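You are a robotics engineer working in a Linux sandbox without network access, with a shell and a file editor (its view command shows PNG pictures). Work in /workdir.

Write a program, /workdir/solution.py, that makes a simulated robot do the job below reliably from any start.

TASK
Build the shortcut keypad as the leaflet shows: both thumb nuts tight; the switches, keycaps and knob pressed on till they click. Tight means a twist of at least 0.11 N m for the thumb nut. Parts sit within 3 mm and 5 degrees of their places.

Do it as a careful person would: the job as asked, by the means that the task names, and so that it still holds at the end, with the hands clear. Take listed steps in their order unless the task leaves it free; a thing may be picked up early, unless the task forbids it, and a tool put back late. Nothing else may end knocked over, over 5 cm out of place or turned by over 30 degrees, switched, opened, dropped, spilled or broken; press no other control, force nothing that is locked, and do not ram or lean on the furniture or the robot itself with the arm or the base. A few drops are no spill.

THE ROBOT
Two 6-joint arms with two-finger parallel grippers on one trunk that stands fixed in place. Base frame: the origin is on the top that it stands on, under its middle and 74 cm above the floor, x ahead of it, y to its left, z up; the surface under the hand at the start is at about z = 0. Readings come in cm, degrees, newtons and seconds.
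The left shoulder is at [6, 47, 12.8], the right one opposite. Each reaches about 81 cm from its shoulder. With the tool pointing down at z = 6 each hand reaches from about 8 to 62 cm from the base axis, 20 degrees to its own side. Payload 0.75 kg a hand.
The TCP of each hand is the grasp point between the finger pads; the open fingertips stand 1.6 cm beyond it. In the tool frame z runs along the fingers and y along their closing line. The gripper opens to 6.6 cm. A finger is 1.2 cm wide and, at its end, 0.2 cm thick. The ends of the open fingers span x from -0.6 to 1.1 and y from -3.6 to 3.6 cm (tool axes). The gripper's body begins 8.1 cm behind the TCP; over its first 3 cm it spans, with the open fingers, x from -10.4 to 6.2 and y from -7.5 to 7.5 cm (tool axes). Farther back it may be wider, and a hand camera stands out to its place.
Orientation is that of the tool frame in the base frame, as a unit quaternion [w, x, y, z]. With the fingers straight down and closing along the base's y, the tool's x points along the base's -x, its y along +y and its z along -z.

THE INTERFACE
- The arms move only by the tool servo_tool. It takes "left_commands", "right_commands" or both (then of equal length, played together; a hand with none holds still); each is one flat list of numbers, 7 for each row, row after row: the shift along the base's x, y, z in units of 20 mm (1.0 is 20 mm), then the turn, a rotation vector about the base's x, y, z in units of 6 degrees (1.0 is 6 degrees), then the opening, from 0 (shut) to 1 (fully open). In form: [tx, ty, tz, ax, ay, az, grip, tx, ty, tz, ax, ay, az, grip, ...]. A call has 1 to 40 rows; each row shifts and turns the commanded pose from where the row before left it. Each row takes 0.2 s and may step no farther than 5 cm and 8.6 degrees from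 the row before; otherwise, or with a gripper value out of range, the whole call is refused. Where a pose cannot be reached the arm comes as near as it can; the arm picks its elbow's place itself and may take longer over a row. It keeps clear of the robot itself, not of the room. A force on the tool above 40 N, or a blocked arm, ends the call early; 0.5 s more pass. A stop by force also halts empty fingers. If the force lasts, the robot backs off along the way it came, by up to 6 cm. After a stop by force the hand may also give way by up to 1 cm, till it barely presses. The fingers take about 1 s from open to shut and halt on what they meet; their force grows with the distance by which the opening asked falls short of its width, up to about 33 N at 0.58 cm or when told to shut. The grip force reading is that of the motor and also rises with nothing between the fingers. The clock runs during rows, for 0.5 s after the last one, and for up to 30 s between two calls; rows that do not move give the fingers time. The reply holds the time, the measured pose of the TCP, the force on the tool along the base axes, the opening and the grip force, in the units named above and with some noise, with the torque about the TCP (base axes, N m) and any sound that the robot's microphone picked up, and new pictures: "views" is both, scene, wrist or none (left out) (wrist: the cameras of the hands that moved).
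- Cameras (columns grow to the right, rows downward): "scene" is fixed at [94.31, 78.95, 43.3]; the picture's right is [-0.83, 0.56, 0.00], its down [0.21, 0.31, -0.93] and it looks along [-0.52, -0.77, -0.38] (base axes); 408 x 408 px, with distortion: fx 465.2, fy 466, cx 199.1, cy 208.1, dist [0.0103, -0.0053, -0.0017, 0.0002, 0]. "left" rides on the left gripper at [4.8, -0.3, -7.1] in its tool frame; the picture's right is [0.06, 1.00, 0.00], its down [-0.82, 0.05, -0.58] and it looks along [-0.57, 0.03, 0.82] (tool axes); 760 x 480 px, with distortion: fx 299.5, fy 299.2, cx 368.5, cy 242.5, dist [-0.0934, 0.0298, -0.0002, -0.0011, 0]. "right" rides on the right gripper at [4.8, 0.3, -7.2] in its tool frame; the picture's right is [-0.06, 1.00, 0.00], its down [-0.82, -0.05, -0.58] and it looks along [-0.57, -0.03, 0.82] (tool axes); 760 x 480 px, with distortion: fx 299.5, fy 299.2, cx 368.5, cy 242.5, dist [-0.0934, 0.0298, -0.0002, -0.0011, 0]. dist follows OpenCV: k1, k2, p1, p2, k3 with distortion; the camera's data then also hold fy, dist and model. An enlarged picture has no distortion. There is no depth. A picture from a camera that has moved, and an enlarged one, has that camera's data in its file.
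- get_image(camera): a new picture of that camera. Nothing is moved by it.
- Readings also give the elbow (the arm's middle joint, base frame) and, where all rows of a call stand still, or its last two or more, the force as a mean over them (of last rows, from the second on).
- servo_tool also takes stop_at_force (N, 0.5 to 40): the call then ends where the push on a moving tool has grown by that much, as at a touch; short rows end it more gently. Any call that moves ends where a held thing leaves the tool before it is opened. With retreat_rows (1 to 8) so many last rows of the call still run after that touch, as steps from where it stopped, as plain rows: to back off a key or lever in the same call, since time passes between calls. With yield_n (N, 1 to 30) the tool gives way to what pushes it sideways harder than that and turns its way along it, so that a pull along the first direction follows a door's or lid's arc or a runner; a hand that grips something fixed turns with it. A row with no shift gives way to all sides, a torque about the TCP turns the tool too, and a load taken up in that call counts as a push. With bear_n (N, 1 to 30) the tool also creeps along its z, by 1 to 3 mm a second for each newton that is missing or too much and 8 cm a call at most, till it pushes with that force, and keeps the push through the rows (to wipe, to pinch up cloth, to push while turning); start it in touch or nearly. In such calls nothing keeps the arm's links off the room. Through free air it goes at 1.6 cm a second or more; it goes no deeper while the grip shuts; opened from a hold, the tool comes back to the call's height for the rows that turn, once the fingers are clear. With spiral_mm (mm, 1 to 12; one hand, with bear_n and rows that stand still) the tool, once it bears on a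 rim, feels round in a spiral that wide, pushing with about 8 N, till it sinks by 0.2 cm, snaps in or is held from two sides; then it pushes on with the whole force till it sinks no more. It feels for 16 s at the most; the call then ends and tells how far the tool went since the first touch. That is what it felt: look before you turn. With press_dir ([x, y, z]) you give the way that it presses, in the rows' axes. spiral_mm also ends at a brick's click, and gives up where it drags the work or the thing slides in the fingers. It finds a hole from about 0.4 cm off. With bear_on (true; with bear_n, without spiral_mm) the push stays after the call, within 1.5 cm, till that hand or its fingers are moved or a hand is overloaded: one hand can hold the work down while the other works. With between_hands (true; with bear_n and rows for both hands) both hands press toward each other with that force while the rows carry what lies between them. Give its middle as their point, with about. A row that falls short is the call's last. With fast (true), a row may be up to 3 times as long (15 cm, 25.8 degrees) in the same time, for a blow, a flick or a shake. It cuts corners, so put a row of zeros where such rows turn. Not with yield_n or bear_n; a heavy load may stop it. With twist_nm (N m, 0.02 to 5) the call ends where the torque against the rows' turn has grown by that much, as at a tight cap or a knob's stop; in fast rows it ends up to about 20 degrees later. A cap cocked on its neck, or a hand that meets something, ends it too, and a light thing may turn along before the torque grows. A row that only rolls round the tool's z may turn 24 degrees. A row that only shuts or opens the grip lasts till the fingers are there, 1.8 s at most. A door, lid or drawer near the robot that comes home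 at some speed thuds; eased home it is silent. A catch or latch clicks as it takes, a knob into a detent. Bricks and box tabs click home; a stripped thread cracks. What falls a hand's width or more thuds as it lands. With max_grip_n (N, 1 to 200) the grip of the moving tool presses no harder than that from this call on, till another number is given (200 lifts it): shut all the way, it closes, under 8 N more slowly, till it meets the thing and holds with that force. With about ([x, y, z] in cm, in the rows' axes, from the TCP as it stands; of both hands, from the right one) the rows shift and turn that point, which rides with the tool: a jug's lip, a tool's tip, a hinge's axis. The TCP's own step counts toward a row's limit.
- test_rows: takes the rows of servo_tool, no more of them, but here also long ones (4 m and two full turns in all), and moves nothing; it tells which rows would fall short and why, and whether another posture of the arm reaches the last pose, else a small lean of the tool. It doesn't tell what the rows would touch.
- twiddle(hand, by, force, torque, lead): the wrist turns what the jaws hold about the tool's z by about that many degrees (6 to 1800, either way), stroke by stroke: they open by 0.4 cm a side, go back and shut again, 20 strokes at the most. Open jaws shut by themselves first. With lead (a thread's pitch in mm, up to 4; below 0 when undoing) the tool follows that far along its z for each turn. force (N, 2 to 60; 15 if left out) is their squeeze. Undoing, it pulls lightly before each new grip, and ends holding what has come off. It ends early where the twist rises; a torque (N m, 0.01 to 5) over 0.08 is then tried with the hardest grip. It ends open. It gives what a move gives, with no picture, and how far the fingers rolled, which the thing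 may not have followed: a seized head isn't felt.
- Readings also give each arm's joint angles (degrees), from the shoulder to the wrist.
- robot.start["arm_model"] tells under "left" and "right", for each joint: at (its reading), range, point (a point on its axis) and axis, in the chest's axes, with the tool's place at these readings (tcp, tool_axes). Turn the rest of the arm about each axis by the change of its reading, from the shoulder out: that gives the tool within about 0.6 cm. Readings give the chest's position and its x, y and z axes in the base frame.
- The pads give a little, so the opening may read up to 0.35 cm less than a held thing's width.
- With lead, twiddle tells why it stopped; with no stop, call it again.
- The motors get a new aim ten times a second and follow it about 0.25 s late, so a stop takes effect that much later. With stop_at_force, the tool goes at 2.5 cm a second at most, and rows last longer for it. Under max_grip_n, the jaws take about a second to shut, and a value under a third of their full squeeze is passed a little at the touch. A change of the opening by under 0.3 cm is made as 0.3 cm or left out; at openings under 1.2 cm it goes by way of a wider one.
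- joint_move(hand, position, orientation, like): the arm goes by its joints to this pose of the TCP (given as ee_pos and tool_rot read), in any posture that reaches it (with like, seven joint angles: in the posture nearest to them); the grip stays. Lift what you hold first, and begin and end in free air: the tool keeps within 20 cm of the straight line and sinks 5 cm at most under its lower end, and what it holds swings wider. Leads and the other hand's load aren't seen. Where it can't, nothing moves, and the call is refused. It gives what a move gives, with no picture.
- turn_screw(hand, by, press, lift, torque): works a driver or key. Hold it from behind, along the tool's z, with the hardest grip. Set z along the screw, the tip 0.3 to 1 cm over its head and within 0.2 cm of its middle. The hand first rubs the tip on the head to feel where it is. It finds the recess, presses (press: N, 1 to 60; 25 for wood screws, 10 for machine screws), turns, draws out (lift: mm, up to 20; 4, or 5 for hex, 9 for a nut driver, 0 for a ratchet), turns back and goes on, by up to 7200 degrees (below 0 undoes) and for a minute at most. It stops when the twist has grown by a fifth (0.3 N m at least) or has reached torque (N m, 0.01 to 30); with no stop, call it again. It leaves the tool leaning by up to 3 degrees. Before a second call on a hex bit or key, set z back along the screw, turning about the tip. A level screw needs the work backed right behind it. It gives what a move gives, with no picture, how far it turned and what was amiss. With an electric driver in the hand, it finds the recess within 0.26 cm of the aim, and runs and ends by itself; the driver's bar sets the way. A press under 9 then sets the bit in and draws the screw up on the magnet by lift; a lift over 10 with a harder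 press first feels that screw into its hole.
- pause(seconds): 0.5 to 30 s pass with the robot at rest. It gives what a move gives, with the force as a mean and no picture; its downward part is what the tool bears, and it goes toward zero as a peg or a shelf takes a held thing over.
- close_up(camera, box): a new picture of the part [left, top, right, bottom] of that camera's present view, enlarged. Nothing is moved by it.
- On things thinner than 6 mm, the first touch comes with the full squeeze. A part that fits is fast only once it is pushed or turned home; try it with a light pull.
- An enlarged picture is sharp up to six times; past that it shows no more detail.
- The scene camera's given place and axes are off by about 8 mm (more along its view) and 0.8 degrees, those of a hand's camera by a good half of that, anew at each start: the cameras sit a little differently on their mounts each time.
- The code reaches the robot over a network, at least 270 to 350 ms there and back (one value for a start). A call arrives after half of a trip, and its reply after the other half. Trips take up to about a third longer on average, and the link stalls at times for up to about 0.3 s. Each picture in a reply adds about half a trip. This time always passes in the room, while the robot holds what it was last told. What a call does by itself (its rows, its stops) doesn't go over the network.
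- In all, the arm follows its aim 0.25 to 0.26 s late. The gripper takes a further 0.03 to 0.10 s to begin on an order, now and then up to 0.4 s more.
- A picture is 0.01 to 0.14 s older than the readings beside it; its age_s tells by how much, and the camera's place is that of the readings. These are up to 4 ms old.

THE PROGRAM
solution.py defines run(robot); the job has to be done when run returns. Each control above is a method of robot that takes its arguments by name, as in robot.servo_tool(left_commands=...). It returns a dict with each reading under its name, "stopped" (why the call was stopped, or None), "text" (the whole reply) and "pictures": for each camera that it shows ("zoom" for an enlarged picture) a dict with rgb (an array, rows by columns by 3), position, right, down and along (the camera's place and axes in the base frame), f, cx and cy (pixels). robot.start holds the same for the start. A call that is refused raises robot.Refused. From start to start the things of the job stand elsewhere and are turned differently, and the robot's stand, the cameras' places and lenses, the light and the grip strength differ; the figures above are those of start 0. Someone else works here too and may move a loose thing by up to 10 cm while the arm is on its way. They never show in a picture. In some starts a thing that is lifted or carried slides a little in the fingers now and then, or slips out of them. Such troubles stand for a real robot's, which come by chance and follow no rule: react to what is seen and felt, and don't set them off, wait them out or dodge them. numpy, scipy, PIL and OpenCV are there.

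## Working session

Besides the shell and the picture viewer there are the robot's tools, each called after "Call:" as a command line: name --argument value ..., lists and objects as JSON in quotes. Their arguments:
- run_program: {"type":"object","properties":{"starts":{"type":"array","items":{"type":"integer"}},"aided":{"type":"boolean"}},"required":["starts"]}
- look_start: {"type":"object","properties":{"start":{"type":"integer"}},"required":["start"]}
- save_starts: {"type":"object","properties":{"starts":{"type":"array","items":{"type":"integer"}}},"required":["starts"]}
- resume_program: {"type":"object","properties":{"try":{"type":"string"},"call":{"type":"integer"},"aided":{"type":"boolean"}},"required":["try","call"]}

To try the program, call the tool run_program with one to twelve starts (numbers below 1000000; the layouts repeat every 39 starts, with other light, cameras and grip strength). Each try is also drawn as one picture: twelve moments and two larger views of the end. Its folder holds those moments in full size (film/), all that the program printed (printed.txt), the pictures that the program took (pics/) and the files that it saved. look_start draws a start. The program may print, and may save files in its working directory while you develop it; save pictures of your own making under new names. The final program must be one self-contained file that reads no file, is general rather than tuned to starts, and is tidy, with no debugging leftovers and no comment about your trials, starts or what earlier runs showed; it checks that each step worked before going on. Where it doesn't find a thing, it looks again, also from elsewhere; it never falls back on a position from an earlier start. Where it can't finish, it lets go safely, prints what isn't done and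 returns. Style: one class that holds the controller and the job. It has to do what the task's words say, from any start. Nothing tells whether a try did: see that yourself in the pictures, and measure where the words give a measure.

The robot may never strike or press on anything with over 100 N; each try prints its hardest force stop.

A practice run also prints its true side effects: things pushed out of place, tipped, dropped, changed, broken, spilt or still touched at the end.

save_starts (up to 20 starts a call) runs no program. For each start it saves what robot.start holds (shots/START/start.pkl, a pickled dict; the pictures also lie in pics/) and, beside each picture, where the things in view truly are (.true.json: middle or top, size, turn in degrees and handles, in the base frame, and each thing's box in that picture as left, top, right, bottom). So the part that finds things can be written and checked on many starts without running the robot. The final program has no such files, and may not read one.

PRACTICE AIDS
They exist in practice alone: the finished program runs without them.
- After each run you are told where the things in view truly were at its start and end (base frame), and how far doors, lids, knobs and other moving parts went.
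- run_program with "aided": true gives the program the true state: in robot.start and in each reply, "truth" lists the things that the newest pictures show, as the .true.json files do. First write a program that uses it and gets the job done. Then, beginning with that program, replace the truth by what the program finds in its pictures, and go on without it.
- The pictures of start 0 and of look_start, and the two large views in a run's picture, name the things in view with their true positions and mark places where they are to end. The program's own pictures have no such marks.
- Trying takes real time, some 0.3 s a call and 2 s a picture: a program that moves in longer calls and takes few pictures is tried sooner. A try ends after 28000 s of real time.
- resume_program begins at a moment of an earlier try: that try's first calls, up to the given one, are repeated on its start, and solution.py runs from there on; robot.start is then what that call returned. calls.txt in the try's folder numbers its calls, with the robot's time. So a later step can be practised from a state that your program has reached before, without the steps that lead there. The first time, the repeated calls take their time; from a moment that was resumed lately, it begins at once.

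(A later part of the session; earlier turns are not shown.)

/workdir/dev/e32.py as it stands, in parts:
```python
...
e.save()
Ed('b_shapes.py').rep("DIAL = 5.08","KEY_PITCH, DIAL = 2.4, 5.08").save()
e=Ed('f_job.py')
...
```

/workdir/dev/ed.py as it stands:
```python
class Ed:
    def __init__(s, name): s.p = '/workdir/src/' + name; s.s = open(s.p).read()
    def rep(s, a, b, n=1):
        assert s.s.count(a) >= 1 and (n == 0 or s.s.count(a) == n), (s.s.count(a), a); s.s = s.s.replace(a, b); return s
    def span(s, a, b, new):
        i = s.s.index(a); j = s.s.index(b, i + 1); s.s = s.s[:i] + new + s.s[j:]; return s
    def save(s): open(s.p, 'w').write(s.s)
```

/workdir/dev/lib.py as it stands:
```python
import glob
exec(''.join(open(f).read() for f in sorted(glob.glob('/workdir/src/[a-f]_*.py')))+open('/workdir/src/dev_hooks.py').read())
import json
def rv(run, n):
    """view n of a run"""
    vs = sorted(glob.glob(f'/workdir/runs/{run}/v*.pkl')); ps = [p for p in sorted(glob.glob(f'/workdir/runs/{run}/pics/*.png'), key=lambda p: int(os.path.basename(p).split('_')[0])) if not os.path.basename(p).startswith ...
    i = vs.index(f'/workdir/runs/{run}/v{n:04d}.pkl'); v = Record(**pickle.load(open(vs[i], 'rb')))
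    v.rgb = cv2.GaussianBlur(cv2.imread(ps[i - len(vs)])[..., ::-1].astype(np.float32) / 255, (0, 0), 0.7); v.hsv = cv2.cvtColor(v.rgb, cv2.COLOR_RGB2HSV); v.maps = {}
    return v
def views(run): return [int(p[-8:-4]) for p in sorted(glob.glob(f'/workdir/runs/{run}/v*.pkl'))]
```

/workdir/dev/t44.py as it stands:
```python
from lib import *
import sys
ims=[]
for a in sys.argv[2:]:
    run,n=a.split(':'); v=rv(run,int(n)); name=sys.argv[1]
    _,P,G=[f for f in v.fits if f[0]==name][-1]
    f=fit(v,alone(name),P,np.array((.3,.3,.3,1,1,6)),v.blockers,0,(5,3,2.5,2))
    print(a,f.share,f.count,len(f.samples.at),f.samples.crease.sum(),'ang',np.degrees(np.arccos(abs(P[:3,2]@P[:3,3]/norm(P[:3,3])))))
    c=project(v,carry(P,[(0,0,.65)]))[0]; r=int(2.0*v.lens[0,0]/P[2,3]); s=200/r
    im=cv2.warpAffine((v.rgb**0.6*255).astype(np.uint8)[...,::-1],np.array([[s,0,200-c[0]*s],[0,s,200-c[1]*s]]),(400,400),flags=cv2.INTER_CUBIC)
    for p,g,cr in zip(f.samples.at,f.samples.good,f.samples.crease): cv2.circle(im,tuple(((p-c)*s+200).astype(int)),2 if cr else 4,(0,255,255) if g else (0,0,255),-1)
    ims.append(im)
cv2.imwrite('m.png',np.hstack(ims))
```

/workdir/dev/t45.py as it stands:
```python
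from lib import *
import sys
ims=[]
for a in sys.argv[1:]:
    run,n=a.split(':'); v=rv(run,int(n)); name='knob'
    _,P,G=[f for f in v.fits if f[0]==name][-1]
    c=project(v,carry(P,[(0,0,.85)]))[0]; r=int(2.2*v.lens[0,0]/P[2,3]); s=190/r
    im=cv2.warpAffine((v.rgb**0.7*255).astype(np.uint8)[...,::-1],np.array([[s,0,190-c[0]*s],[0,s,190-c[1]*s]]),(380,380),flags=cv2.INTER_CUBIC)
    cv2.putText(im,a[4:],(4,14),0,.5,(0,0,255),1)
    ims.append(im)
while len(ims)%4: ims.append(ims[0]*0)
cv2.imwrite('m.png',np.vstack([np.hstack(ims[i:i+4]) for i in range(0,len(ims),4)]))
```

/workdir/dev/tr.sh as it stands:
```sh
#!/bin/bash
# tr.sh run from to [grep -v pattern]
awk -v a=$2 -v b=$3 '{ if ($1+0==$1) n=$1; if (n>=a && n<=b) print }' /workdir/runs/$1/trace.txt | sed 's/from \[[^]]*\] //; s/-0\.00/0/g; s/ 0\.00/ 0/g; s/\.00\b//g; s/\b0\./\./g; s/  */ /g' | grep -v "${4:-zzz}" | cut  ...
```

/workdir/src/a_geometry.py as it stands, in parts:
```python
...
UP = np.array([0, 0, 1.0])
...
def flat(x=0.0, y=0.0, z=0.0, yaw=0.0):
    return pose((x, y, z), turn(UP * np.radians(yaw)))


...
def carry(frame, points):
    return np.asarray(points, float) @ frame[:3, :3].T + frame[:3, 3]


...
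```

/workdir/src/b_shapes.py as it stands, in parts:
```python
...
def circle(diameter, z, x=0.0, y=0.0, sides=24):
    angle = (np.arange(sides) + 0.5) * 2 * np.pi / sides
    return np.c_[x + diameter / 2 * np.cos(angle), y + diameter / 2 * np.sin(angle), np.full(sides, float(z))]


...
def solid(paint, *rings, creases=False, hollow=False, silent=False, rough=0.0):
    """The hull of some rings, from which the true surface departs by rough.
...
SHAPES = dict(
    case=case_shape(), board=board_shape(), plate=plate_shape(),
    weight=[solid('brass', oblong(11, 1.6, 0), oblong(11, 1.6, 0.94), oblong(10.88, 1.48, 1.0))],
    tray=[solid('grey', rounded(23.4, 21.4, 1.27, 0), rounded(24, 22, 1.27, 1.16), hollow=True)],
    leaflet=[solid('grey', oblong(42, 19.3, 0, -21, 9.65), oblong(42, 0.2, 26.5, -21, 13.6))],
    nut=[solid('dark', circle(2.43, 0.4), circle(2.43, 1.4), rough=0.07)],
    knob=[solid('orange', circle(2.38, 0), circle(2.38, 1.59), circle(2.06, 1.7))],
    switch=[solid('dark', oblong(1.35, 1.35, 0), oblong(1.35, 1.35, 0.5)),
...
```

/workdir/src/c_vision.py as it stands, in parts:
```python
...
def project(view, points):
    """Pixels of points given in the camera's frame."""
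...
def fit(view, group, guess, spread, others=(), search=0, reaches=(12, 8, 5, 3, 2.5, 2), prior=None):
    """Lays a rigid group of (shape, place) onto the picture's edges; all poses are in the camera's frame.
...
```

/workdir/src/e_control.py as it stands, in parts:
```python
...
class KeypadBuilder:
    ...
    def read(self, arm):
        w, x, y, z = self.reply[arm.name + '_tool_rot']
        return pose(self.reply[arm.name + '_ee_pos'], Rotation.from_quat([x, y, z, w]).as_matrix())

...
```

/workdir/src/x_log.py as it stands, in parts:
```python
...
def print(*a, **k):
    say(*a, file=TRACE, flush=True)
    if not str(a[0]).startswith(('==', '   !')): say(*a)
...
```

```bash
cd /workdir/dev; python3 - <<'E'
import re
for s in (19,21,9,10,4,16):
    T=open(f'/workdir/runs/032_start{s}/trace.txt').read().split('\n')
    print(s,[ (l.split()[0],re.search(r'share (\S+)',l)[1]) for l in T if 'held knob' in l][:6])
E
python3 t45.py 032_start19:750 032_start19:755 032_start19:847 032_start19:869 032_start11:697 032_start11:703 032_start11:690 032_start11:735
```

```text
19 [('750', '0.58'), ('752', '0.55'), ('755', '0.52'), ('763', '0.53'), ('768', '0.50'), ('774', '0.54')]
21 [('796', '0.71'), ('798', '0.56'), ('801', '0.57'), ('806', '0.57'), ('812', '0.56'), ('820', '0.56')]
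9 [('724', '0.69'), ('726', '0.59'), ('729', '0.57'), ('734', '0.56'), ('740', '0.57'), ('746', '0.57')]
10 [('799', '0.65'), ('801', '0.47'), ('804', '0.56'), ('816', '0.52'), ('823', '0.56'), ('832', '0.52')]
4 [('741', '0.66'), ('743', '0.59'), ('746', '0.52'), ('754', '0.54')]
16 [('847', '0.61'), ('849', '0.54'), ('852', '0.53'), ('858', '0.47'), ('864', '0.47')]
```

View /workdir/dev/m.png

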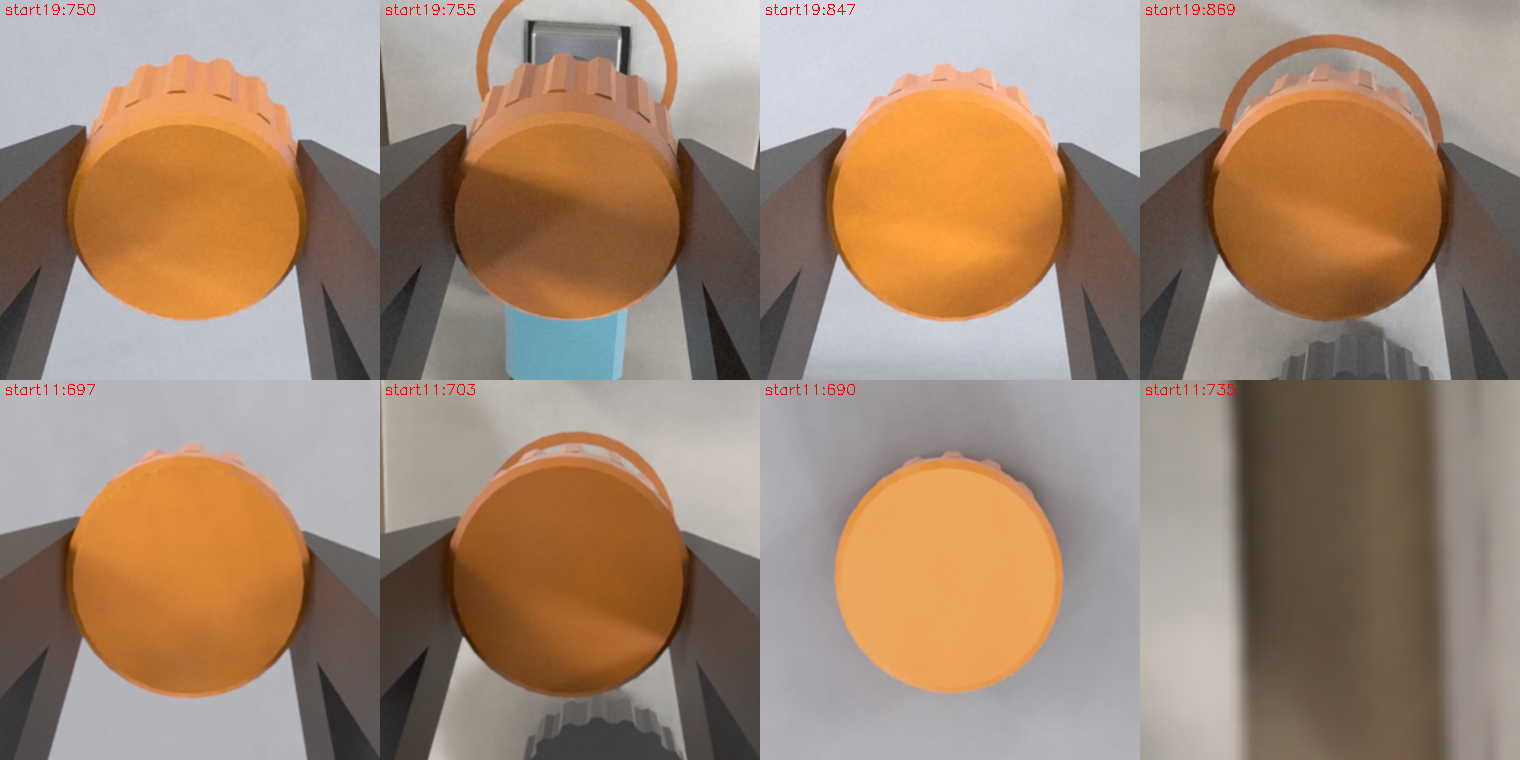

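```bash
cd /workdir; W=200 dev/tr.sh 032_start19 738 780 "level" | head -60
```

```text
 738 1404.1 . fit tray [51.78 19.04 0 1.02 -.51 93.26] share .95 n 90 true [51.6, 18.7, .6] 92.0 0 d [.18 .34]
 738 1404.1 . fit knob [56.57 25.73 .45 -.03 -.08 92.64] share .89 n 25 true [56.5, 25.4, 1.3] 92.0 0 d [.07 .33]
 739 1404.1 . fit knob [56.59 25.75 .53 -.08 .02 92.64] share .76 n 125 true [56.5, 25.4, 1.3] 92.0 0 d [.09 .35]
 740 1407.3 > mv l [56.61 25.42 4.48 0 0 -87.36] err [-.03 -.13 -.04 .20 .01 .06] F [8.9, -4.2, .7] sp 3.1
 741 1407.3 . fit knob [56.58 25.77 .42 -.03 -.07 92.64] share .87 n 26 true [56.5, 25.4, 1.3] 92.0 0 d [.08 .37]
 742 1407.3 . fit knob [56.60 25.79 .51 -.15 -.07 92.64] share .76 n 127 true [56.5, 25.4, 1.3] 92.0 0 d [.10 .39]
 743 1410.6 > mv l [56.61 25.46 2.46 0 0 -87.36] err [-.01 -.07 .13 .19 .17 .06] F [2.9, -2.1, 2.5] sp 3.5
 747 1418.6 > st l [56.61 25.46 2.46 0 0 -87.36] True (-.2 -.3 1.1 -.0) (-.3 .0 -1.9 -.0) (.5 -.4 1.4 .1) (-.2 .2 .4 -.0) F [6.8, -3.0, -.1] sp 3.5
 748 1420.2 clasp knob 2.29 F [11.0, -4.8, 1.3]
 749 1422.7 > mv l [56.61 25.46 6.96 0 0 -87.36] err [-.06 .07 -.10 .20 .17 -.02] F [-8.6, 3.5, -4.3] sp 2.5 load z 4.86
 750 1422.7 . held knob True share .58 n 84 moved [.05 -.02 -.05 .01 -.57 0] at [56.54 25.89 4.81 .57 .03 92.64] true [56.4, 25.5, 5.6] 93.0 0 d [.14 .39]
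 751 1427.8 > mv l [37.59 9.22 8.05 -.37 .14 -87] err [.09 -.03 .09 -.29 -.17 .10] F [6.5, -7.2, 2.0] sp 6.1 load z 6.09
 752 1427.8 . held knob True share .55 n 79 moved [-.03 .01 -.01 .51 .78 0] at [37.67 9.49 6.08 -1.09 .30 93.12] true [37.5, 8.8, 7.0] 93.0 1 d [.17 .69]
 753 1427.8 . fit case+plate+jaws [37.80 4.43 -.18 -.03 .14 93.03] share .97 n 147 true [37.6, 3.8, 1.6] 93.0 0 d [.20 .63]
 754 1431.1 > mv l [37.55 9.17 6.55 .44 -.33 -86.99] err [.04 .04 .27 -.08 .03 .18] F [-1.0, 1.0, -1.8] sp 5.1 load z 4.77
 755 1431.1 . held knob True share .52 n 75 moved [0 0 -.01 .09 0 0] at [37.59 9.54 4.76 -.09 .11 93.21] true [37.4, 8.8, 5.5] 93.0 1 d [.19 .74]
 756 1431.1 . fit case+plate+jaws [37.82 4.48 0 -.01 .01 93.15] share .96 n 149 true [37.6, 3.8, 1.6] 93.0 0 d [.22 .68]
 756 1431.1 lower_on left [5.08 0 0 0 0 0]
 760 1440.2 > st l [37.54 9.22 5.86 .44 -.41 -86.87] True (-.5 .9 -.2 .1) (-1.0 .8 -1.8 -.2) (-.3 .2 .2 -.2) (.3 .1 1.1 -.2) F [4.0, -4.8, 1.0] sp 4.6
 761 1442.2 > mv l [37.54 9.22 5.06 .44 -.41 -86.87] err [.04 0 .49 .17 .03 -.10] F [2.4, -1.6, 14.9] sp 4.0 load z 3.49
 762 1444.2 > mv l [37.54 9.22 6.46 .44 -.41 -86.87] err [0 -.10 .01 .01 .03 -.01] F [6.7, -7.6, 1.9] sp 5.0 load z 4.41
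 763 1444.2 . held knob True share .53 n 78 moved [.04 -.01 .05 -.25 -.29 0] at [37.54 9.50 4.46 .31 -.20 93.14] true [37.3, 8.7, 5.1] 93.0 1 d [.24 .80]
 764 1444.2 . fit case+plate+jaws [37.83 4.45 0 .01 .01 93.08] share .96 n 149 true [37.6, 3.8, 1.6] 92.0 0 d [.23 .65]
 765 1447.3 > st l [37.57 9.16 5.82 .14 -.18 -86.95] True (.1 .2 .9 .1) F [2.8, -4.4, 1.1] sp 4.6
 766 1449.4 > mv l [37.57 9.16 5.02 .14 -.18 -86.95] err [-.02 -.03 .54 -.25 -.48 .06] F [2.2, -4.6, 15.7] sp 4.0 load z 3.54
 767 1451.4 > mv l [37.57 9.16 6.42 .14 -.18 -86.95] err [-.01 .05 .06 -.19 -.08 -.03] F [2.8, -4.1, .1] sp 5.0 load z 4.46
 768 1451.4 . held knob True share .50 n 74 moved [.03 0 .04 -.20 .11 0] at [37.56 9.60 4.50 -.28 -.28 93.05] true [37.4, 8.8, 5.2] 93.0 1 d [.16 .80]
 769 1451.4 . fit case+plate+jaws [37.82 4.37 -.05 -.23 -.01 93.02] share .96 n 147 true [37.6, 3.8, 1.6] 92.0 0 d [.22 .57]
 771 1456.5 > st l [37.48 9.18 5.78 .23 .02 -87] True (.1 -.5 -.7 .2) (-.0 -.4 -.2 .1) F [.9, -.7, -1.2] sp 4.4
 772 1458.5 > mv l [37.48 9.18 4.98 .23 .02 -87] err [0 -.04 .65 -.38 -.27 .10] F [.6, -2.8, 15.6] sp 3.9 load z 3.65
 773 1460.5 > mv l [37.48 9.18 6.38 .23 .02 -87] err [-.04 .01 -.10 .09 .07 .10] F [2.6, -2.6, -1.1] sp 4.9 load z 4.30
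 774 1460.5 . held knob True share .54 n 79 moved [.01 0 .03 -.20 .33 0] at [37.43 9.60 4.33 -.23 -.15 93.13] true [37.2, 8.8, 4.9] 93.0 2 d [.23 .80]
 775 1460.5 . fit case+plate+jaws [37.82 4.49 .03 .14 .02 93] share .96 n 149 true [37.6, 3.8, 1.6] 92.0 0 d [.22 .69]
 776 1463.6 > st l [37.63 9.02 5.75 .55 .24 -87.02] True (-.2 .2 .3 .1) F [-1.3, 1.3, -.8] sp 4.6
 777 1465.6 > mv l [37.63 9.02 4.95 .55 .24 -87.02] err [.04 -.05 .63 -.44 -.41 -.12] F [2.6, -1.8, 15.2] sp 4.1 load z 3.62
 778 1467.6 > mv l [37.63 9.02 6.35 .55 .24 -87.02] err [0 .03 .04 .02 .09 .04] F [2.3, -2.7, -.4] sp 5.1 load z 4.44
 779 1467.6 . held knob True share .50 n 72 moved [0 0 -.02 .04 -.92 0] at [37.62 9.47 4.42 .94 .18 93.04] true [37.4, 8.6, 5.1] 93.0 2 d [.22 .87]
 780 1467.6 . fit case+plate+jaws [37.83 4.48 .01 .06 .03 92.96] share .97 n 141 true [37.6, 3.8, 1.6] 92.0 0 d [.23 .68]
Setback with the knob: the knob does not go onto its seat.
 780 1467.6 recover
 780 1467.6 set_down left [56.60 25.79 .51 0 0 92.64]
```

```bash
cd /workdir/dev; cat ../src/x_log.py | head -100; python3 - <<'E'
import json,glob
t=json.load(open(glob.glob('/workdir/shots/3/pics/*left*.true.json')[0]))
t=t['things'] if isinstance(t,dict) else t
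for x in t:
    if 'knob' in x['name'] or 'nut' in x['name']: print(x)
E
```

```text
# ================= tracing wrapper
TRUE = dict(case='keypad case', weight='brass weight', board='keypad board', plate='switch plate', nut='thumb nut', switch='key switch',
            knob='volume knob', leaflet='leaflet', tray='tray', **{c: c + ' keycap' for c in KEYS})
def name_of(shape):
    return next((n for n, s in SHAPES.items() if s is shape), 'jaws')
def fmt(a): return '[' + ' '.join('%.2f' % x for x in np.ravel(a)) + ']'
DEPTH = [0]; KNOWN = {}; FITS = []; CUR = {}
def flush_view():
    if CUR.get('view') is not None:
        v, n = CUR['view'], CUR['n']
        cv2.imwrite(f'v{n:04d}.jpg', draw(v, *FITS), [1, 85])
        d = {k: x for k, x in vars(v).items() if k not in ('rgb', 'hsv', 'maps', 'arm')}
        d.update(arm=CUR['arm'], pic=n, fits=[(f.name, f.pose, f.guess) for f in FITS])
        pickle.dump(d, open(f'v{n:04d}.pkl', 'wb'))
    FITS.clear(); CUR.clear()
TRACE = open('trace.txt', 'w'); say = print
def print(*a, **k):
    say(*a, file=TRACE, flush=True)
    if not str(a[0]).startswith(('==', '   !')): say(*a)
def out(b, *a): say('%4d %6.1f' % (len(LOG), b.reply['t']), ' ' * DEPTH[0], *a, file=TRACE, flush=True)
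def brief(x):
    if isinstance(x, Record): return getattr(x, 'name', 'view')
    if isinstance(x, np.ndarray): return fmt(xyzt(x)) if x.shape == (4, 4) else fmt(x) if x.size < 7 else str(x.shape)
    if isinstance(x, (list, tuple)): return '(' + ','.join(brief(y) for y in x) + ')' if len(x) < 4 and not any(isinstance(y, (list, tuple)) for y in x) else '..'
    return '%.2f' % x if isinstance(x, float) else str(x)
def traced(name, result=False):
    f = getattr(KeypadBuilder, name)
    def g(b, *a, **k):
        if not result: out(b, name, *map(brief, a))
        DEPTH[0] += 1
        try: r = f(b, *a, **k)
        finally: DEPTH[0] -= 1
        if result: out(b, name, *map(brief, a), '->', brief(r))
        return r
    setattr(KeypadBuilder, name, g)
for _n in 'survey square_up find_part pick bring_case shift_case lay_in press_on screw_on start_nut set_down recover lower_on press_with_tips snug_up release'.split(): traced(_n)
for _n in 'find_large find_leaflet spot_part choose_grasp is_seated stroke_for is_centred'.split(): traced(_n, True)
def truth_near(b, name, place):
    if not b.robot.truth: return ''
    KNOWN.update(things(b.robot.truth))
    c = [t for n, ts in KNOWN.items() if n.endswith(TRUE.get(name, '?')) for t in ts]
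    if not c: return ''
    p = carry(place, (-21, 9.65, 0)) if name == 'leaflet' else place[:3, 3]
    t = min(c, key=lambda t: norm(np.subtract(t['centre'][:2], p[:2])))
    return f"true {t['centre']} {t['yaw']} {t['tilt']} d {fmt(p[:2] - t['centre'][:2])}"
def hook():
    K = KeypadBuilder; look, locate, level, move, settle, roll, refit, mount, clasp = K.look, K.locate, K.level, K.move, K.settle, K.roll, K.refit_load, K.mount, K.clasp
    fit0 = fit
    def fit1(view, group, guess, *a, **k):
        f = fit0(view, group, guess, *a, **k); f.name = '+'.join(name_of(s) for s, _ in group[:3]); f.guess = guess
        if view is CUR.get('view') and not (len(a) == 5 and a[3] == (8, 5, 3, 2.5, 2)): FITS.append(f)
        return f
    globals()['fit'] = fit1
    def look1(b, arm, *a, **k):
        flush_view(); v = look(b, arm, *a, **k); CUR.update(view=v, n=len(LOG), arm=copy.deepcopy(arm)); return v
    def locate1(b, view, group, guess, *a, **k):
        f = locate(view, group, guess, *a, **k)
        if FITS and view is CUR.get('view'): FITS[-1] = f
        if f.share < .3 and f.name != 'case' and len(FITS) > 2: return f
        out(b, '. fit', f.name, fmt(xyzt(f.place)), 'from', fmt(xyzt(guess)[[0, 1, 2, 5]]), 'share %.2f n %d' % (f.share, f.count), truth_near(b, name_of(group[0][0]), f.place)); return f
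    def level1(b, view, *a, **k):
        f = level(b, view, *a, **k)
        if f.levelled: out(b, '.   level', fmt(xyzt(f.place)), 'twist', fmt(np.degrees(view.arm.twist)), 'lift %.2f' % view.arm.lift)
        return f
    def refit1(b, view, slack):
        r = refit(b, view, slack); f = FITS[-1]; l = view.arm.load
        out(b, '. held', l.name, r, 'share %.2f n %d' % (f.share, f.count), 'moved', fmt(six(inv(f.guess) @ f.pose)), 'at', fmt(xyzt(b.tool(view.arm) @ l.at)), truth_near(b, l.name, b.tool(view.arm) @ l.at)); return r
    ERR = []
    def move1(b, arm, *goals, **k):
        move(b, arm, *goals, **k); e = dsix(goals[-1], b.tool(arm))
        if ERR: ERR.append(e)
        else: out(b, '> mv', arm.name[0], fmt(xyzt(goals[-1])), 'err', fmt(e), 'F', b.reply[arm.name + '_contact_force'], 'sp %.1f' % b.spare(arm, goals[-1]),
                  *(['load z %.2f' % (b.tool(arm) @ arm.load.at)[2, 3]] if arm.load else []))
    def settle1(b, arm, goal, *a, **k):
        ERR[:] = [dsix(goal, b.tool(arm))]
        try: ok = settle(b, arm, goal, *a, **k)
        finally: es = ERR[:]; ERR.clear()
        out(b, '> st', arm.name[0], fmt(xyzt(goal)), ok, ' '.join('(%.1f %.1f %.1f %.1f)' % tuple(e[[0, 1, 2, 5]] * [10, 10, 10, 1]) for e in es[1:]), 'F', b.reply[arm.name + '_contact_force'], 'sp %.1f' % b.spare(arm, goal)); return ok
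    def roll1(b, arm, angle, *a, **k):
        r = roll(b, arm, angle, *a, **k)
        out(b, '> roll', '%.0f %.1f' % (angle, r), fmt(xyzt(b.tool(arm))), 'twist %.3f' % b.twist(arm), 'F', b.reply[arm.name + '_contact_force'], 'op', b.opening(arm), b.started); return r
    def clasp1(b, arm, name, place):
        try: clasp(b, arm, name, place)
        finally: out(b, 'clasp', name, b.opening(arm), 'F', b.reply[arm.name + '_contact_force'])
    def mount1(b, *step):
        if len(b.mounted) >= STOP_AFTER: raise SystemExit
        save_state(b, 'before %s %d' % (step[0], len(b.mounted))); mount(b, *step)
    K.look, K.locate, K.level, K.move, K.settle, K.roll, K.refit_load, K.mount, K.clasp = look1, locate1, level1, move1, settle1, roll1, refit1, mount1, clasp1
hook()
TRAYS = {}
STOP_AFTER = 99; RESUME = None
def experiment(robot):
    if robot.truth: KNOWN.update(things(robot.truth))
    b = load_state(robot, RESUME) if RESUME else KeypadBuilder(robot)
    try: b.build()
    except SystemExit: pass
    finally: flush_view()
    save_state(b, 'end'); print('mounted', len(b.mounted), 'cpu %.0f' % time.process_time())
{'name': 'thumb nut', 'centre': [59.5, 12.3, 1.1], 'size': [2.5, 2.5, 1.4], 'yaw': 95.0, 'tilt': 0, 'foot_top_z': [0.4, 1.8]}
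{'name': 'thumb nut', 'centre': [59.0, 18.8, 1.1], 'size': [2.5, 2.5, 1.4], 'yaw': 95.0, 'tilt': 0, 'foot_top_z': [0.4, 1.8]}
{'name': 'volume knob', 'centre': [58.4, 25.8, 1.3], 'size': [2.4, 2.4, 1.7], 'yaw': 95.0, 'tilt': 0, 'foot_top_z': [0.4, 2.1]}
```

```bash
cd /workdir/dev; cat > t46.py <<'E'
from lib import *
import re,sys
data=[]
for p in sorted(glob.glob('/workdir/runs/032*/')):
    run=p.split('/')[-2]; L=pickle.load(open(p+'log.pkl','rb')); T=open(p+'trace.txt').read().split('\n')
    def th(n,name):
        t=L[n-1][2].get('truth'); t=t['things'] if isinstance(t,dict) else t or []
        return [x for x in t if name in x['name']]
    cnt=0
    for i,l in enumerate(T):
        if ' pick left knob' in l: cnt=0; tilt=l.split('[')[2].split()[4]
        if 'held knob' in l and 'fit case' in T[i+1] and 'level' in T[i+2]:
            n=int(l.split()[0]); v=rv(run,n); w=pickle.load(open(p+f'v{n+1:04d}.pkl','rb'))
            C=[f for f in w['fits'] if f[0].startswith('case')][-1][1]   # case in camera frame
            _,P,G=[f for f in v.fits if f[0]=='knob'][-1]
            c=th(n+1,'keypad case'); k=th(n+1,'knob')
            if not c or not k: continue
            c,k=c[0],k[0]; Ct=flat(*c['centre'][:2],0,c['yaw'])
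            v.rgb=v.rgb.astype(np.float16); v.hsv=v.hsv.astype(np.float16)
            data.append(dict(run=run,n=n,cnt=cnt,tilt=tilt,v=v,C=C,P=P,G=G,true=carry(inv(Ct),k['centre']),ktilt=k['tilt'])); cnt+=1
pickle.dump(data,open('knob.pkl','wb')); print(len(data))
E
python3 t46.py; cat > t47.py <<'E'
from lib import *
data=pickle.load(open('knob.pkl','rb'))
for d in data: v=d['v']; v.rgb=v.rgb.astype(np.float32); v.hsv=v.hsv.astype(np.float32)
def ev(title,shape,verbose=False):
    E=[]
    for d in data:
        v=d['v']; G=d['G']; slack=.3
        f=fit(v,[(shape,np.eye(4))],G,np.array([slack,.05,slack,1,12*slack,.01]),v.blockers,2*slack*v.lens[0,0]/norm(G[:3,3]),(12,8,5,3,2.5,2))
        rel=inv(d['C'])@f.pose; e=carry(rel,UP*.85)-d['true']
        s=np.sign((inv(d['C'])[0,3]-rel[0,3]))*-1   # +1: camera looks toward +x
        tl=np.degrees(rel[0,2])*s
        E.append((e[0]*s,e[1]*s,e[2],tl,f.share,d['cnt'],float(d['tilt'])>5,d['ktilt'],s))
        if verbose: print(d['run'],d['n'],np.round(E[-1],2))
    E=np.array(E)
    for lab,m in (('all',E[:,7]<3),('t0',(E[:,6]==0)&(E[:,7]<3)),('t12',(E[:,6]==1)&(E[:,7]<3)),('back',(E[:,8]<0)&(E[:,7]<3))):
        print(title,lab,m.sum(),'mean',E[m,:5].mean(0).round(2),'sd',E[m,:5].std(0).round(2))
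if __name__=='__main__':
    ev('old',SHAPES['knob'])
    ev('A',[solid('orange',circle(2.4,1.3),circle(2.4,1.6),circle(2.2,1.7)),solid('orange',circle(2.4,0),circle(2.4,1.25),rough=.06)])
E
python3 t47.py
```

```text
63
old all 53 mean [-0.03  0.01  0.15  0.15  0.55] sd [0.07 0.07 0.05 0.96 0.05]
old t0 43 mean [-0.05  0.02  0.15  0.19  0.54] sd [0.07 0.06 0.05 1.01 0.04]
old t12 10 mean [ 0.03 -0.06  0.16 -0.04  0.59] sd [0.03 0.06 0.04 0.68 0.06]
old back 43 mean [-0.05  0.02  0.15  0.19  0.54] sd [0.07 0.06 0.05 1.01 0.04]
A all 53 mean [-0.    0.01  0.09 -0.14  0.57] sd [0.07 0.07 0.08 1.18 0.05]
A t0 43 mean [-0.01  0.02  0.08  0.14  0.57] sd [0.07 0.06 0.05 0.96 0.03]
A t12 10 mean [ 0.02 -0.06  0.17 -1.31  0.57] sd [0.05 0.06 0.13 1.3  0.1 ]
A back 43 mean [-0.01  0.02  0.08  0.14  0.57] sd [0.07 0.06 0.05 0.96 0.03]
```

```bash
cd /workdir/dev; cat > t48.py <<'E'
from t47 import *
shape=[solid('orange',circle(2.4,1.3,sides=48),circle(2.4,1.6,sides=48),circle(2.2,1.7,sides=48)),solid('orange',circle(2.4,0),circle(2.4,1.25),rough=.06)]
ims=[]
for d in data[::11][:6]:
    v=d['v']; G=d['G']; slack=.3
    f=fit(v,[(shape,np.eye(4))],G,np.array([slack,.05,slack,1,12*slack,.01]),v.blockers,2*slack*v.lens[0,0]/norm(G[:3,3]),(12,8,5,3,2.5,2))
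    P=f.pose; c=project(v,carry(P,[(0,0,.95)]))[0]; r=int(1.9*v.lens[0,0]/P[2,3]); s=260/r
    im=cv2.warpAffine((v.rgb**0.6*255).astype(np.uint8)[...,::-1],np.array([[s,0,260-c[0]*s],[0,s,260-c[1]*s]]),(520,520),flags=cv2.INTER_CUBIC)
    for p,g in zip(f.samples.at,f.samples.good): cv2.circle(im,tuple(((p-c)*s+260).astype(int)),2,(0,255,0) if g else (255,0,0),-1)
    ims.append(im)
cv2.imwrite('m.png',np.vstack([np.hstack(ims[:3]),np.hstack(ims[3:])]))
E
python3 t48.py
```

```text
(no output)
```

View /workdir/dev/m.png

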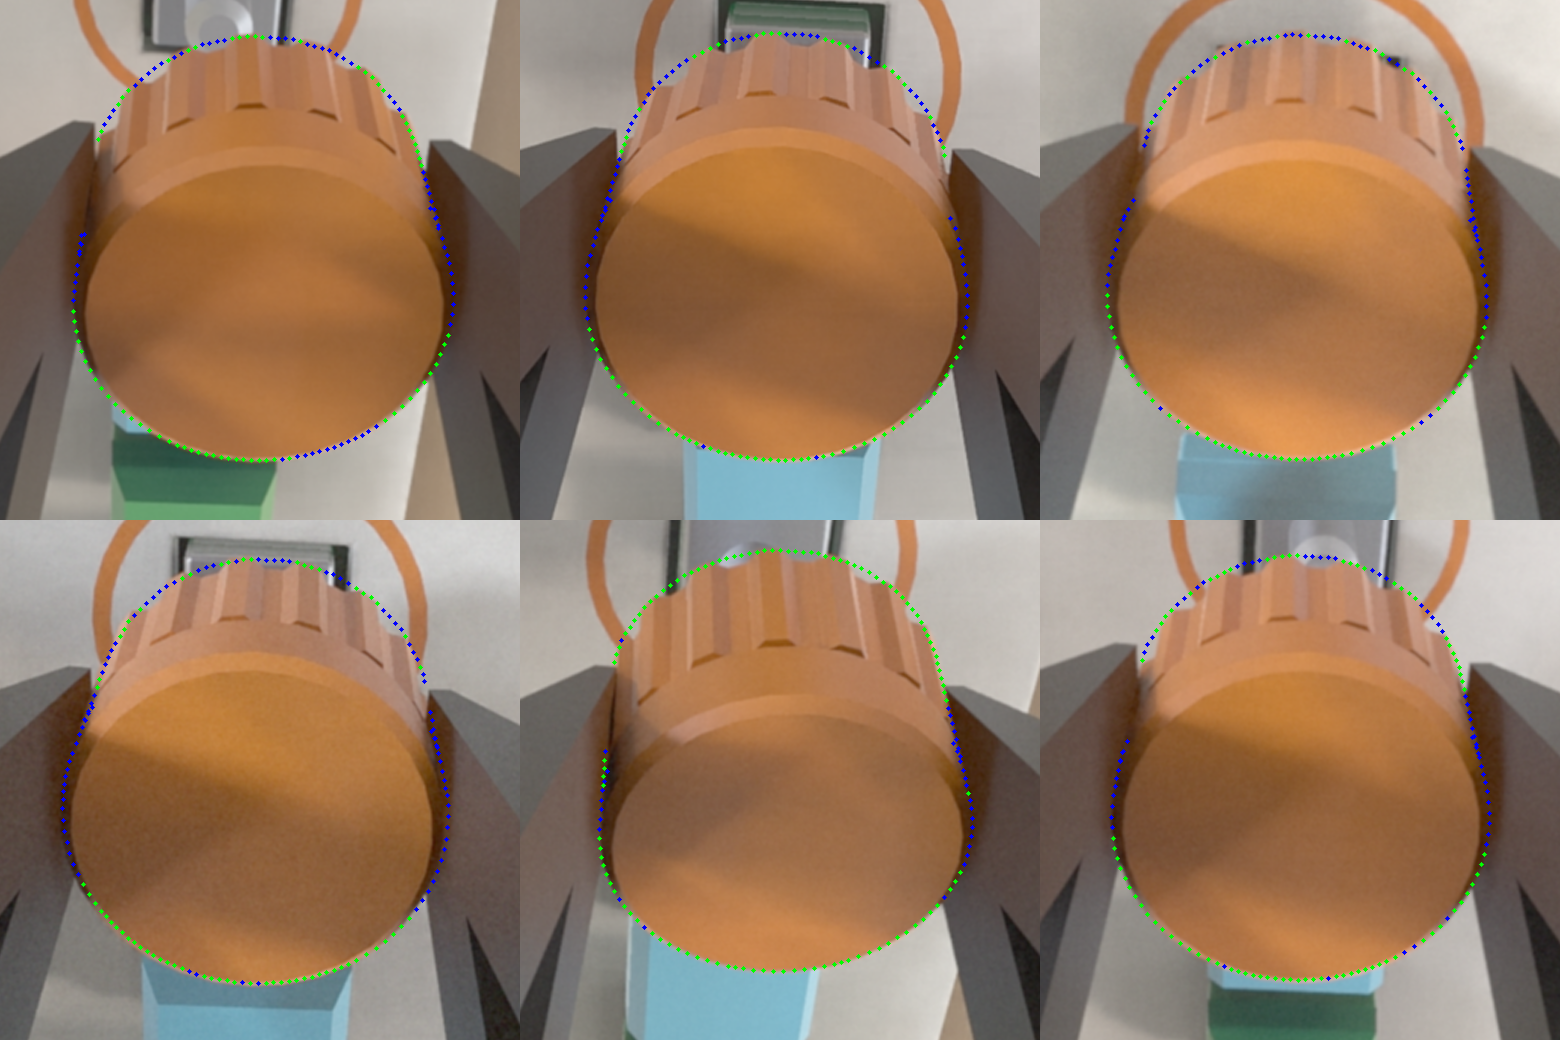

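```bash
cd /workdir/dev; cat > t49.py <<'E'
from t47 import *
ev('B',[solid('orange',circle(2.4,0),circle(2.4,1.6),circle(2.2,1.7),rough=.04)])
ev('C',[solid('orange',circle(2.32,0),circle(2.4,1.6),circle(2.2,1.7),rough=.04)])
ev('D',[solid('orange',circle(2.32,0),circle(2.4,1.3),circle(2.4,1.6),circle(2.2,1.7),rough=.06)])
ev('E',[solid('orange',circle(2.4,1.3),circle(2.4,1.6),circle(2.2,1.7),rough=.015),solid('orange',circle(2.33,0),circle(2.33,1.25),rough=.07)])
E
python3 t49.py | grep -v back
```

```text
B all 53 mean [ 0.01  0.01  0.07 -0.27  0.73] sd [0.07 0.07 0.06 0.33 0.04]
B t0 43 mean [ 0.01  0.03  0.06 -0.21  0.73] sd [0.07 0.06 0.04 0.28 0.04]
B t12 10 mean [ 0.03 -0.06  0.13 -0.57  0.73] sd [0.05 0.06 0.08 0.37 0.02]
C all 53 mean [-0.06  0.01  0.16 -0.22  0.74] sd [0.07 0.07 0.06 0.48 0.05]
C t0 43 mean [-0.07  0.02  0.15 -0.19  0.73] sd [0.08 0.06 0.05 0.35 0.05]
C t12 10 mean [-0.01 -0.06  0.21 -0.37  0.78] sd [0.04 0.06 0.09 0.8  0.04]
D all 53 mean [-0.04  0.01  0.14 -0.28  0.86] sd [0.07 0.07 0.06 0.39 0.05]
D t0 43 mean [-0.05  0.02  0.13 -0.2   0.85] sd [0.07 0.06 0.04 0.33 0.04]
D t12 10 mean [-0.   -0.06  0.21 -0.61  0.9 ] sd [0.04 0.07 0.06 0.45 0.05]
E all 53 mean [-0.03  0.01  0.13 -0.22  0.69] sd [0.08 0.07 0.07 0.62 0.04]
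E t0 43 mean [-0.04  0.02  0.12 -0.16  0.69] sd [0.08 0.06 0.05 0.54 0.04]
E t12 10 mean [ 0.01 -0.06  0.18 -0.49  0.67] sd [0.04 0.06 0.11 0.84 0.04]
```

```bash
cd /workdir/dev; cat > t49.py <<'E'
from t47 import *
import t47
t47.data=[d for d in data if d['ktilt']>=3]+data[:3]
ev('B',[solid('orange',circle(2.4,0),circle(2.4,1.6),circle(2.2,1.7),rough=.05)],True)
E
python3 t49.py | grep -v back; python3 - <<'E'
from ed import Ed
Ed('b_shapes.py').rep("knob=[solid('orange', circle(2.38, 0), circle(2.38, 1.59), circle(2.06, 1.7))],","knob=[solid('orange', circle(2.4, 0), circle(2.4, 1.6), circle(2.2, 1.7), rough=0.05)],").save()
E
python3 t44.py knob 032_start11:693 032_start11:732 032_start11:737 032_start19:876; cd ..; W=200 dev/tr.sh 032_start19 868 880 "level" | head -30
```

```text
032_start11 700 [ 0.01  0.07  0.01 -2.16  0.86  0.    1.    3.    1.  ]
032_start11 703 [ 0.04  0.04  0.02 -1.67  0.88  1.    1.    3.    1.  ]
032_start15 733 [ 0.21 -0.09  0.04 -0.26  0.8   2.    0.    3.   -1.  ]
032_start15 739 [ 0.18 -0.07  0.08 -0.21  0.76  3.    0.    3.   -1.  ]
032_start16 858 [ 0.06 -0.07  0.28  0.64  0.81  2.    1.    8.    1.  ]
032_start16 864 [-0.05  0.04  0.27 -0.78  0.82  3.    1.    6.    1.  ]
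032_start19 827 [-0.24  0.16  0.34 -1.8   0.9   5.    0.   11.   -1.  ]
032_start21 812 [-0.09  0.02  0.05  0.35  0.82  3.    0.    4.   -1.  ]
032_start21 820 [-0.02  0.07  0.09 -0.04  0.81  4.    0.    3.   -1.  ]
032_start7 812 [ 0.14  0.05  0.07 -0.18  0.77  2.    0.    3.   -1.  ]
032_start10 801 [ 0.02  0.01  0.   -0.17  0.81  0.    0.    0.   -1.  ]
032_start10 804 [-0.    0.04  0.01  0.39  0.85  1.    0.    1.   -1.  ]
032_start10 816 [ 0.03  0.01  0.01 -0.07  0.77  2.    0.    1.   -1.  ]
B all 3 mean [0.02 0.02 0.01 0.05 0.81] sd [0.02 0.01 0.   0.24 0.03]
B t0 3 mean [0.02 0.02 0.01 0.05 0.81] sd [0.02 0.01 0.   0.24 0.03]
B t12 0 mean [nan nan nan nan nan] sd [nan nan nan nan nan]
032_start11:693 0.9745222929936306 153 157 0 ang 9.029133129869612
032_start11:732 1.0 165 165 0 ang 4.526150745905606
032_start11:737 0.6153846153846154 16 26 0 ang 15.23479825564995
032_start19:876 0.7790697674418605 134 172 0 ang 10.613585761319206
 868 1634.0 > mv l [37.38 10.33 4.89 -11.62 -.40 92.76] err [.09 -.07 .14 -.46 .10 .01] F [2.4, -2.2, 4.5] sp 3.8 load z 3.14
 869 1634.0 . held knob True share .60 n 90 moved [0 0 .01 -.04 -.20 0] at [37.48 9.61 3.16 -.26 .06 92.84] true [37.4, 8.9, 3.8] 92.0 0 d [.08 .71]
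 870 1634.0 . fit case+plate+jaws [37.78 4.49 .03 .08 .03 92.68] share 1 n 55 true [37.7, 3.8, 1.6] 92.0 0 d [.08 .69]
 870 1634.0 is_centred left [5.08 0 0 0 0 0] -> True
 871 1637.1 > mv l [37.42 10.42 4.17 -11.82 -.33 92.61] err [.07 -.14 .36 -.49 -.15 .02] F [2.1, -2.1, 9.0] sp 3.4 load z 2.67
 872 1639.1 > mv l [37.38 10.52 3.87 -11.82 -.33 92.61] err [.12 -.26 .64 -.89 -.26 -.14] F [2.9, -3.3, 14.7] sp 3.1 load z 2.65
 872 1639.1 release left 2.50
 874 1643.5 > mv l [37.51 10.26 7.02 -12.63 -.80 92.45] err [.01 .06 -.03 0 -.02 -.16] F [2.4, -1.9, .1] sp 5.4
 875 1643.5 . fit knob [37.53 9.56 2.64 .11 .07 92.54] share .73 n 19 true [37.4, 8.8, 3.4] 93.0 0 d [.13 .76]
 876 1643.5 . fit knob [37.49 9.26 3.48 -.30 .22 92.54] share .28 n 49 true [37.4, 8.8, 3.4] 93.0 0 d [.09 .46]
Setback with the knob: the knob is not where it was expected.
 876 1643.5 recover
 877 1646.8 > mv l [37.52 10.32 10 -12.63 -.78 92.29] err [.03 -.01 -.04 -.16 -.02 -.16] F [-1.9, 1.3, -2.1] sp 7.5
 877 1646.8 bring_case 3
 877 1646.8 press_on knob 5.08
 877 1646.8 find_part left knob
 878 1650.0 > mv l [37.52 7.45 16.39 -20 0 90] err [.10 0 0 .14 .07 -.11] F [4.1, -5.2, 2.0] sp 8.7
 879 1650.0 . fit knob [37.52 9.52 2.39 -.10 0 92.64] share .85 n 22 true [37.4, 8.8, 3.4] 93.0 0 d [.12 .72]
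 879 1650.0 . fit knob [29.25 6.04 2.35 .01 -.01 92.64] share .36 n 8 true [37.4, 8.8, 3.4] 93.0 0 d [-8.15 -2.76]
 879 1650.0 spot_part view knob [37.52 9.59 2.30] 15 -> [37.52 9.53 2.30 0 0 92.64]
 879 1650.0 choose_grasp left knob [37.52 9.53 2.30 0 0 92.64] ([37.55 9.55 2.60 0 0 92.68],[37.55 9.55 6 0 0 92.68]) -> ([37.52 9.53 2.30 0 0 92.64],[.33 0 1.95 0 0 0])
 879 1650.0 pick left knob [37.52 9.53 2.30 0 0 92.64] [.33 0 1.95 0 0 0]
 880 1653.3 > mv l [37.50 9.86 9.25 0 0 92.64] err [.02 .05 .18 -.25 .13 .20] F [-1.1, .9, -.1] sp 6.9/workdir/dev/t47.py:16: RuntimeWarning: Mean of empty slice.
  print(title,lab,m.sum(),'mean',E[m,:5].mean(0).round(2),'sd',E[m,:5].std(0).round(2))
numpy/_core/_methods.py:136: RuntimeWarning: invalid value encountered in divide
  ret = um.true_divide(
numpy/_core/_methods.py:222: RuntimeWarning: Degrees of freedom <= 0 for slice
  ret = _var(a, axis=axis, dtype=dtype, out=out, ddof=ddof,
numpy/_core/_methods.py:180: RuntimeWarning: invalid value encountered in divide
  arrmean = um.true_divide(arrmean, div, out=arrmean,
numpy/_core/_methods.py:211: RuntimeWarning: invalid value encountered in divide
  ret = um.true_divide(
```

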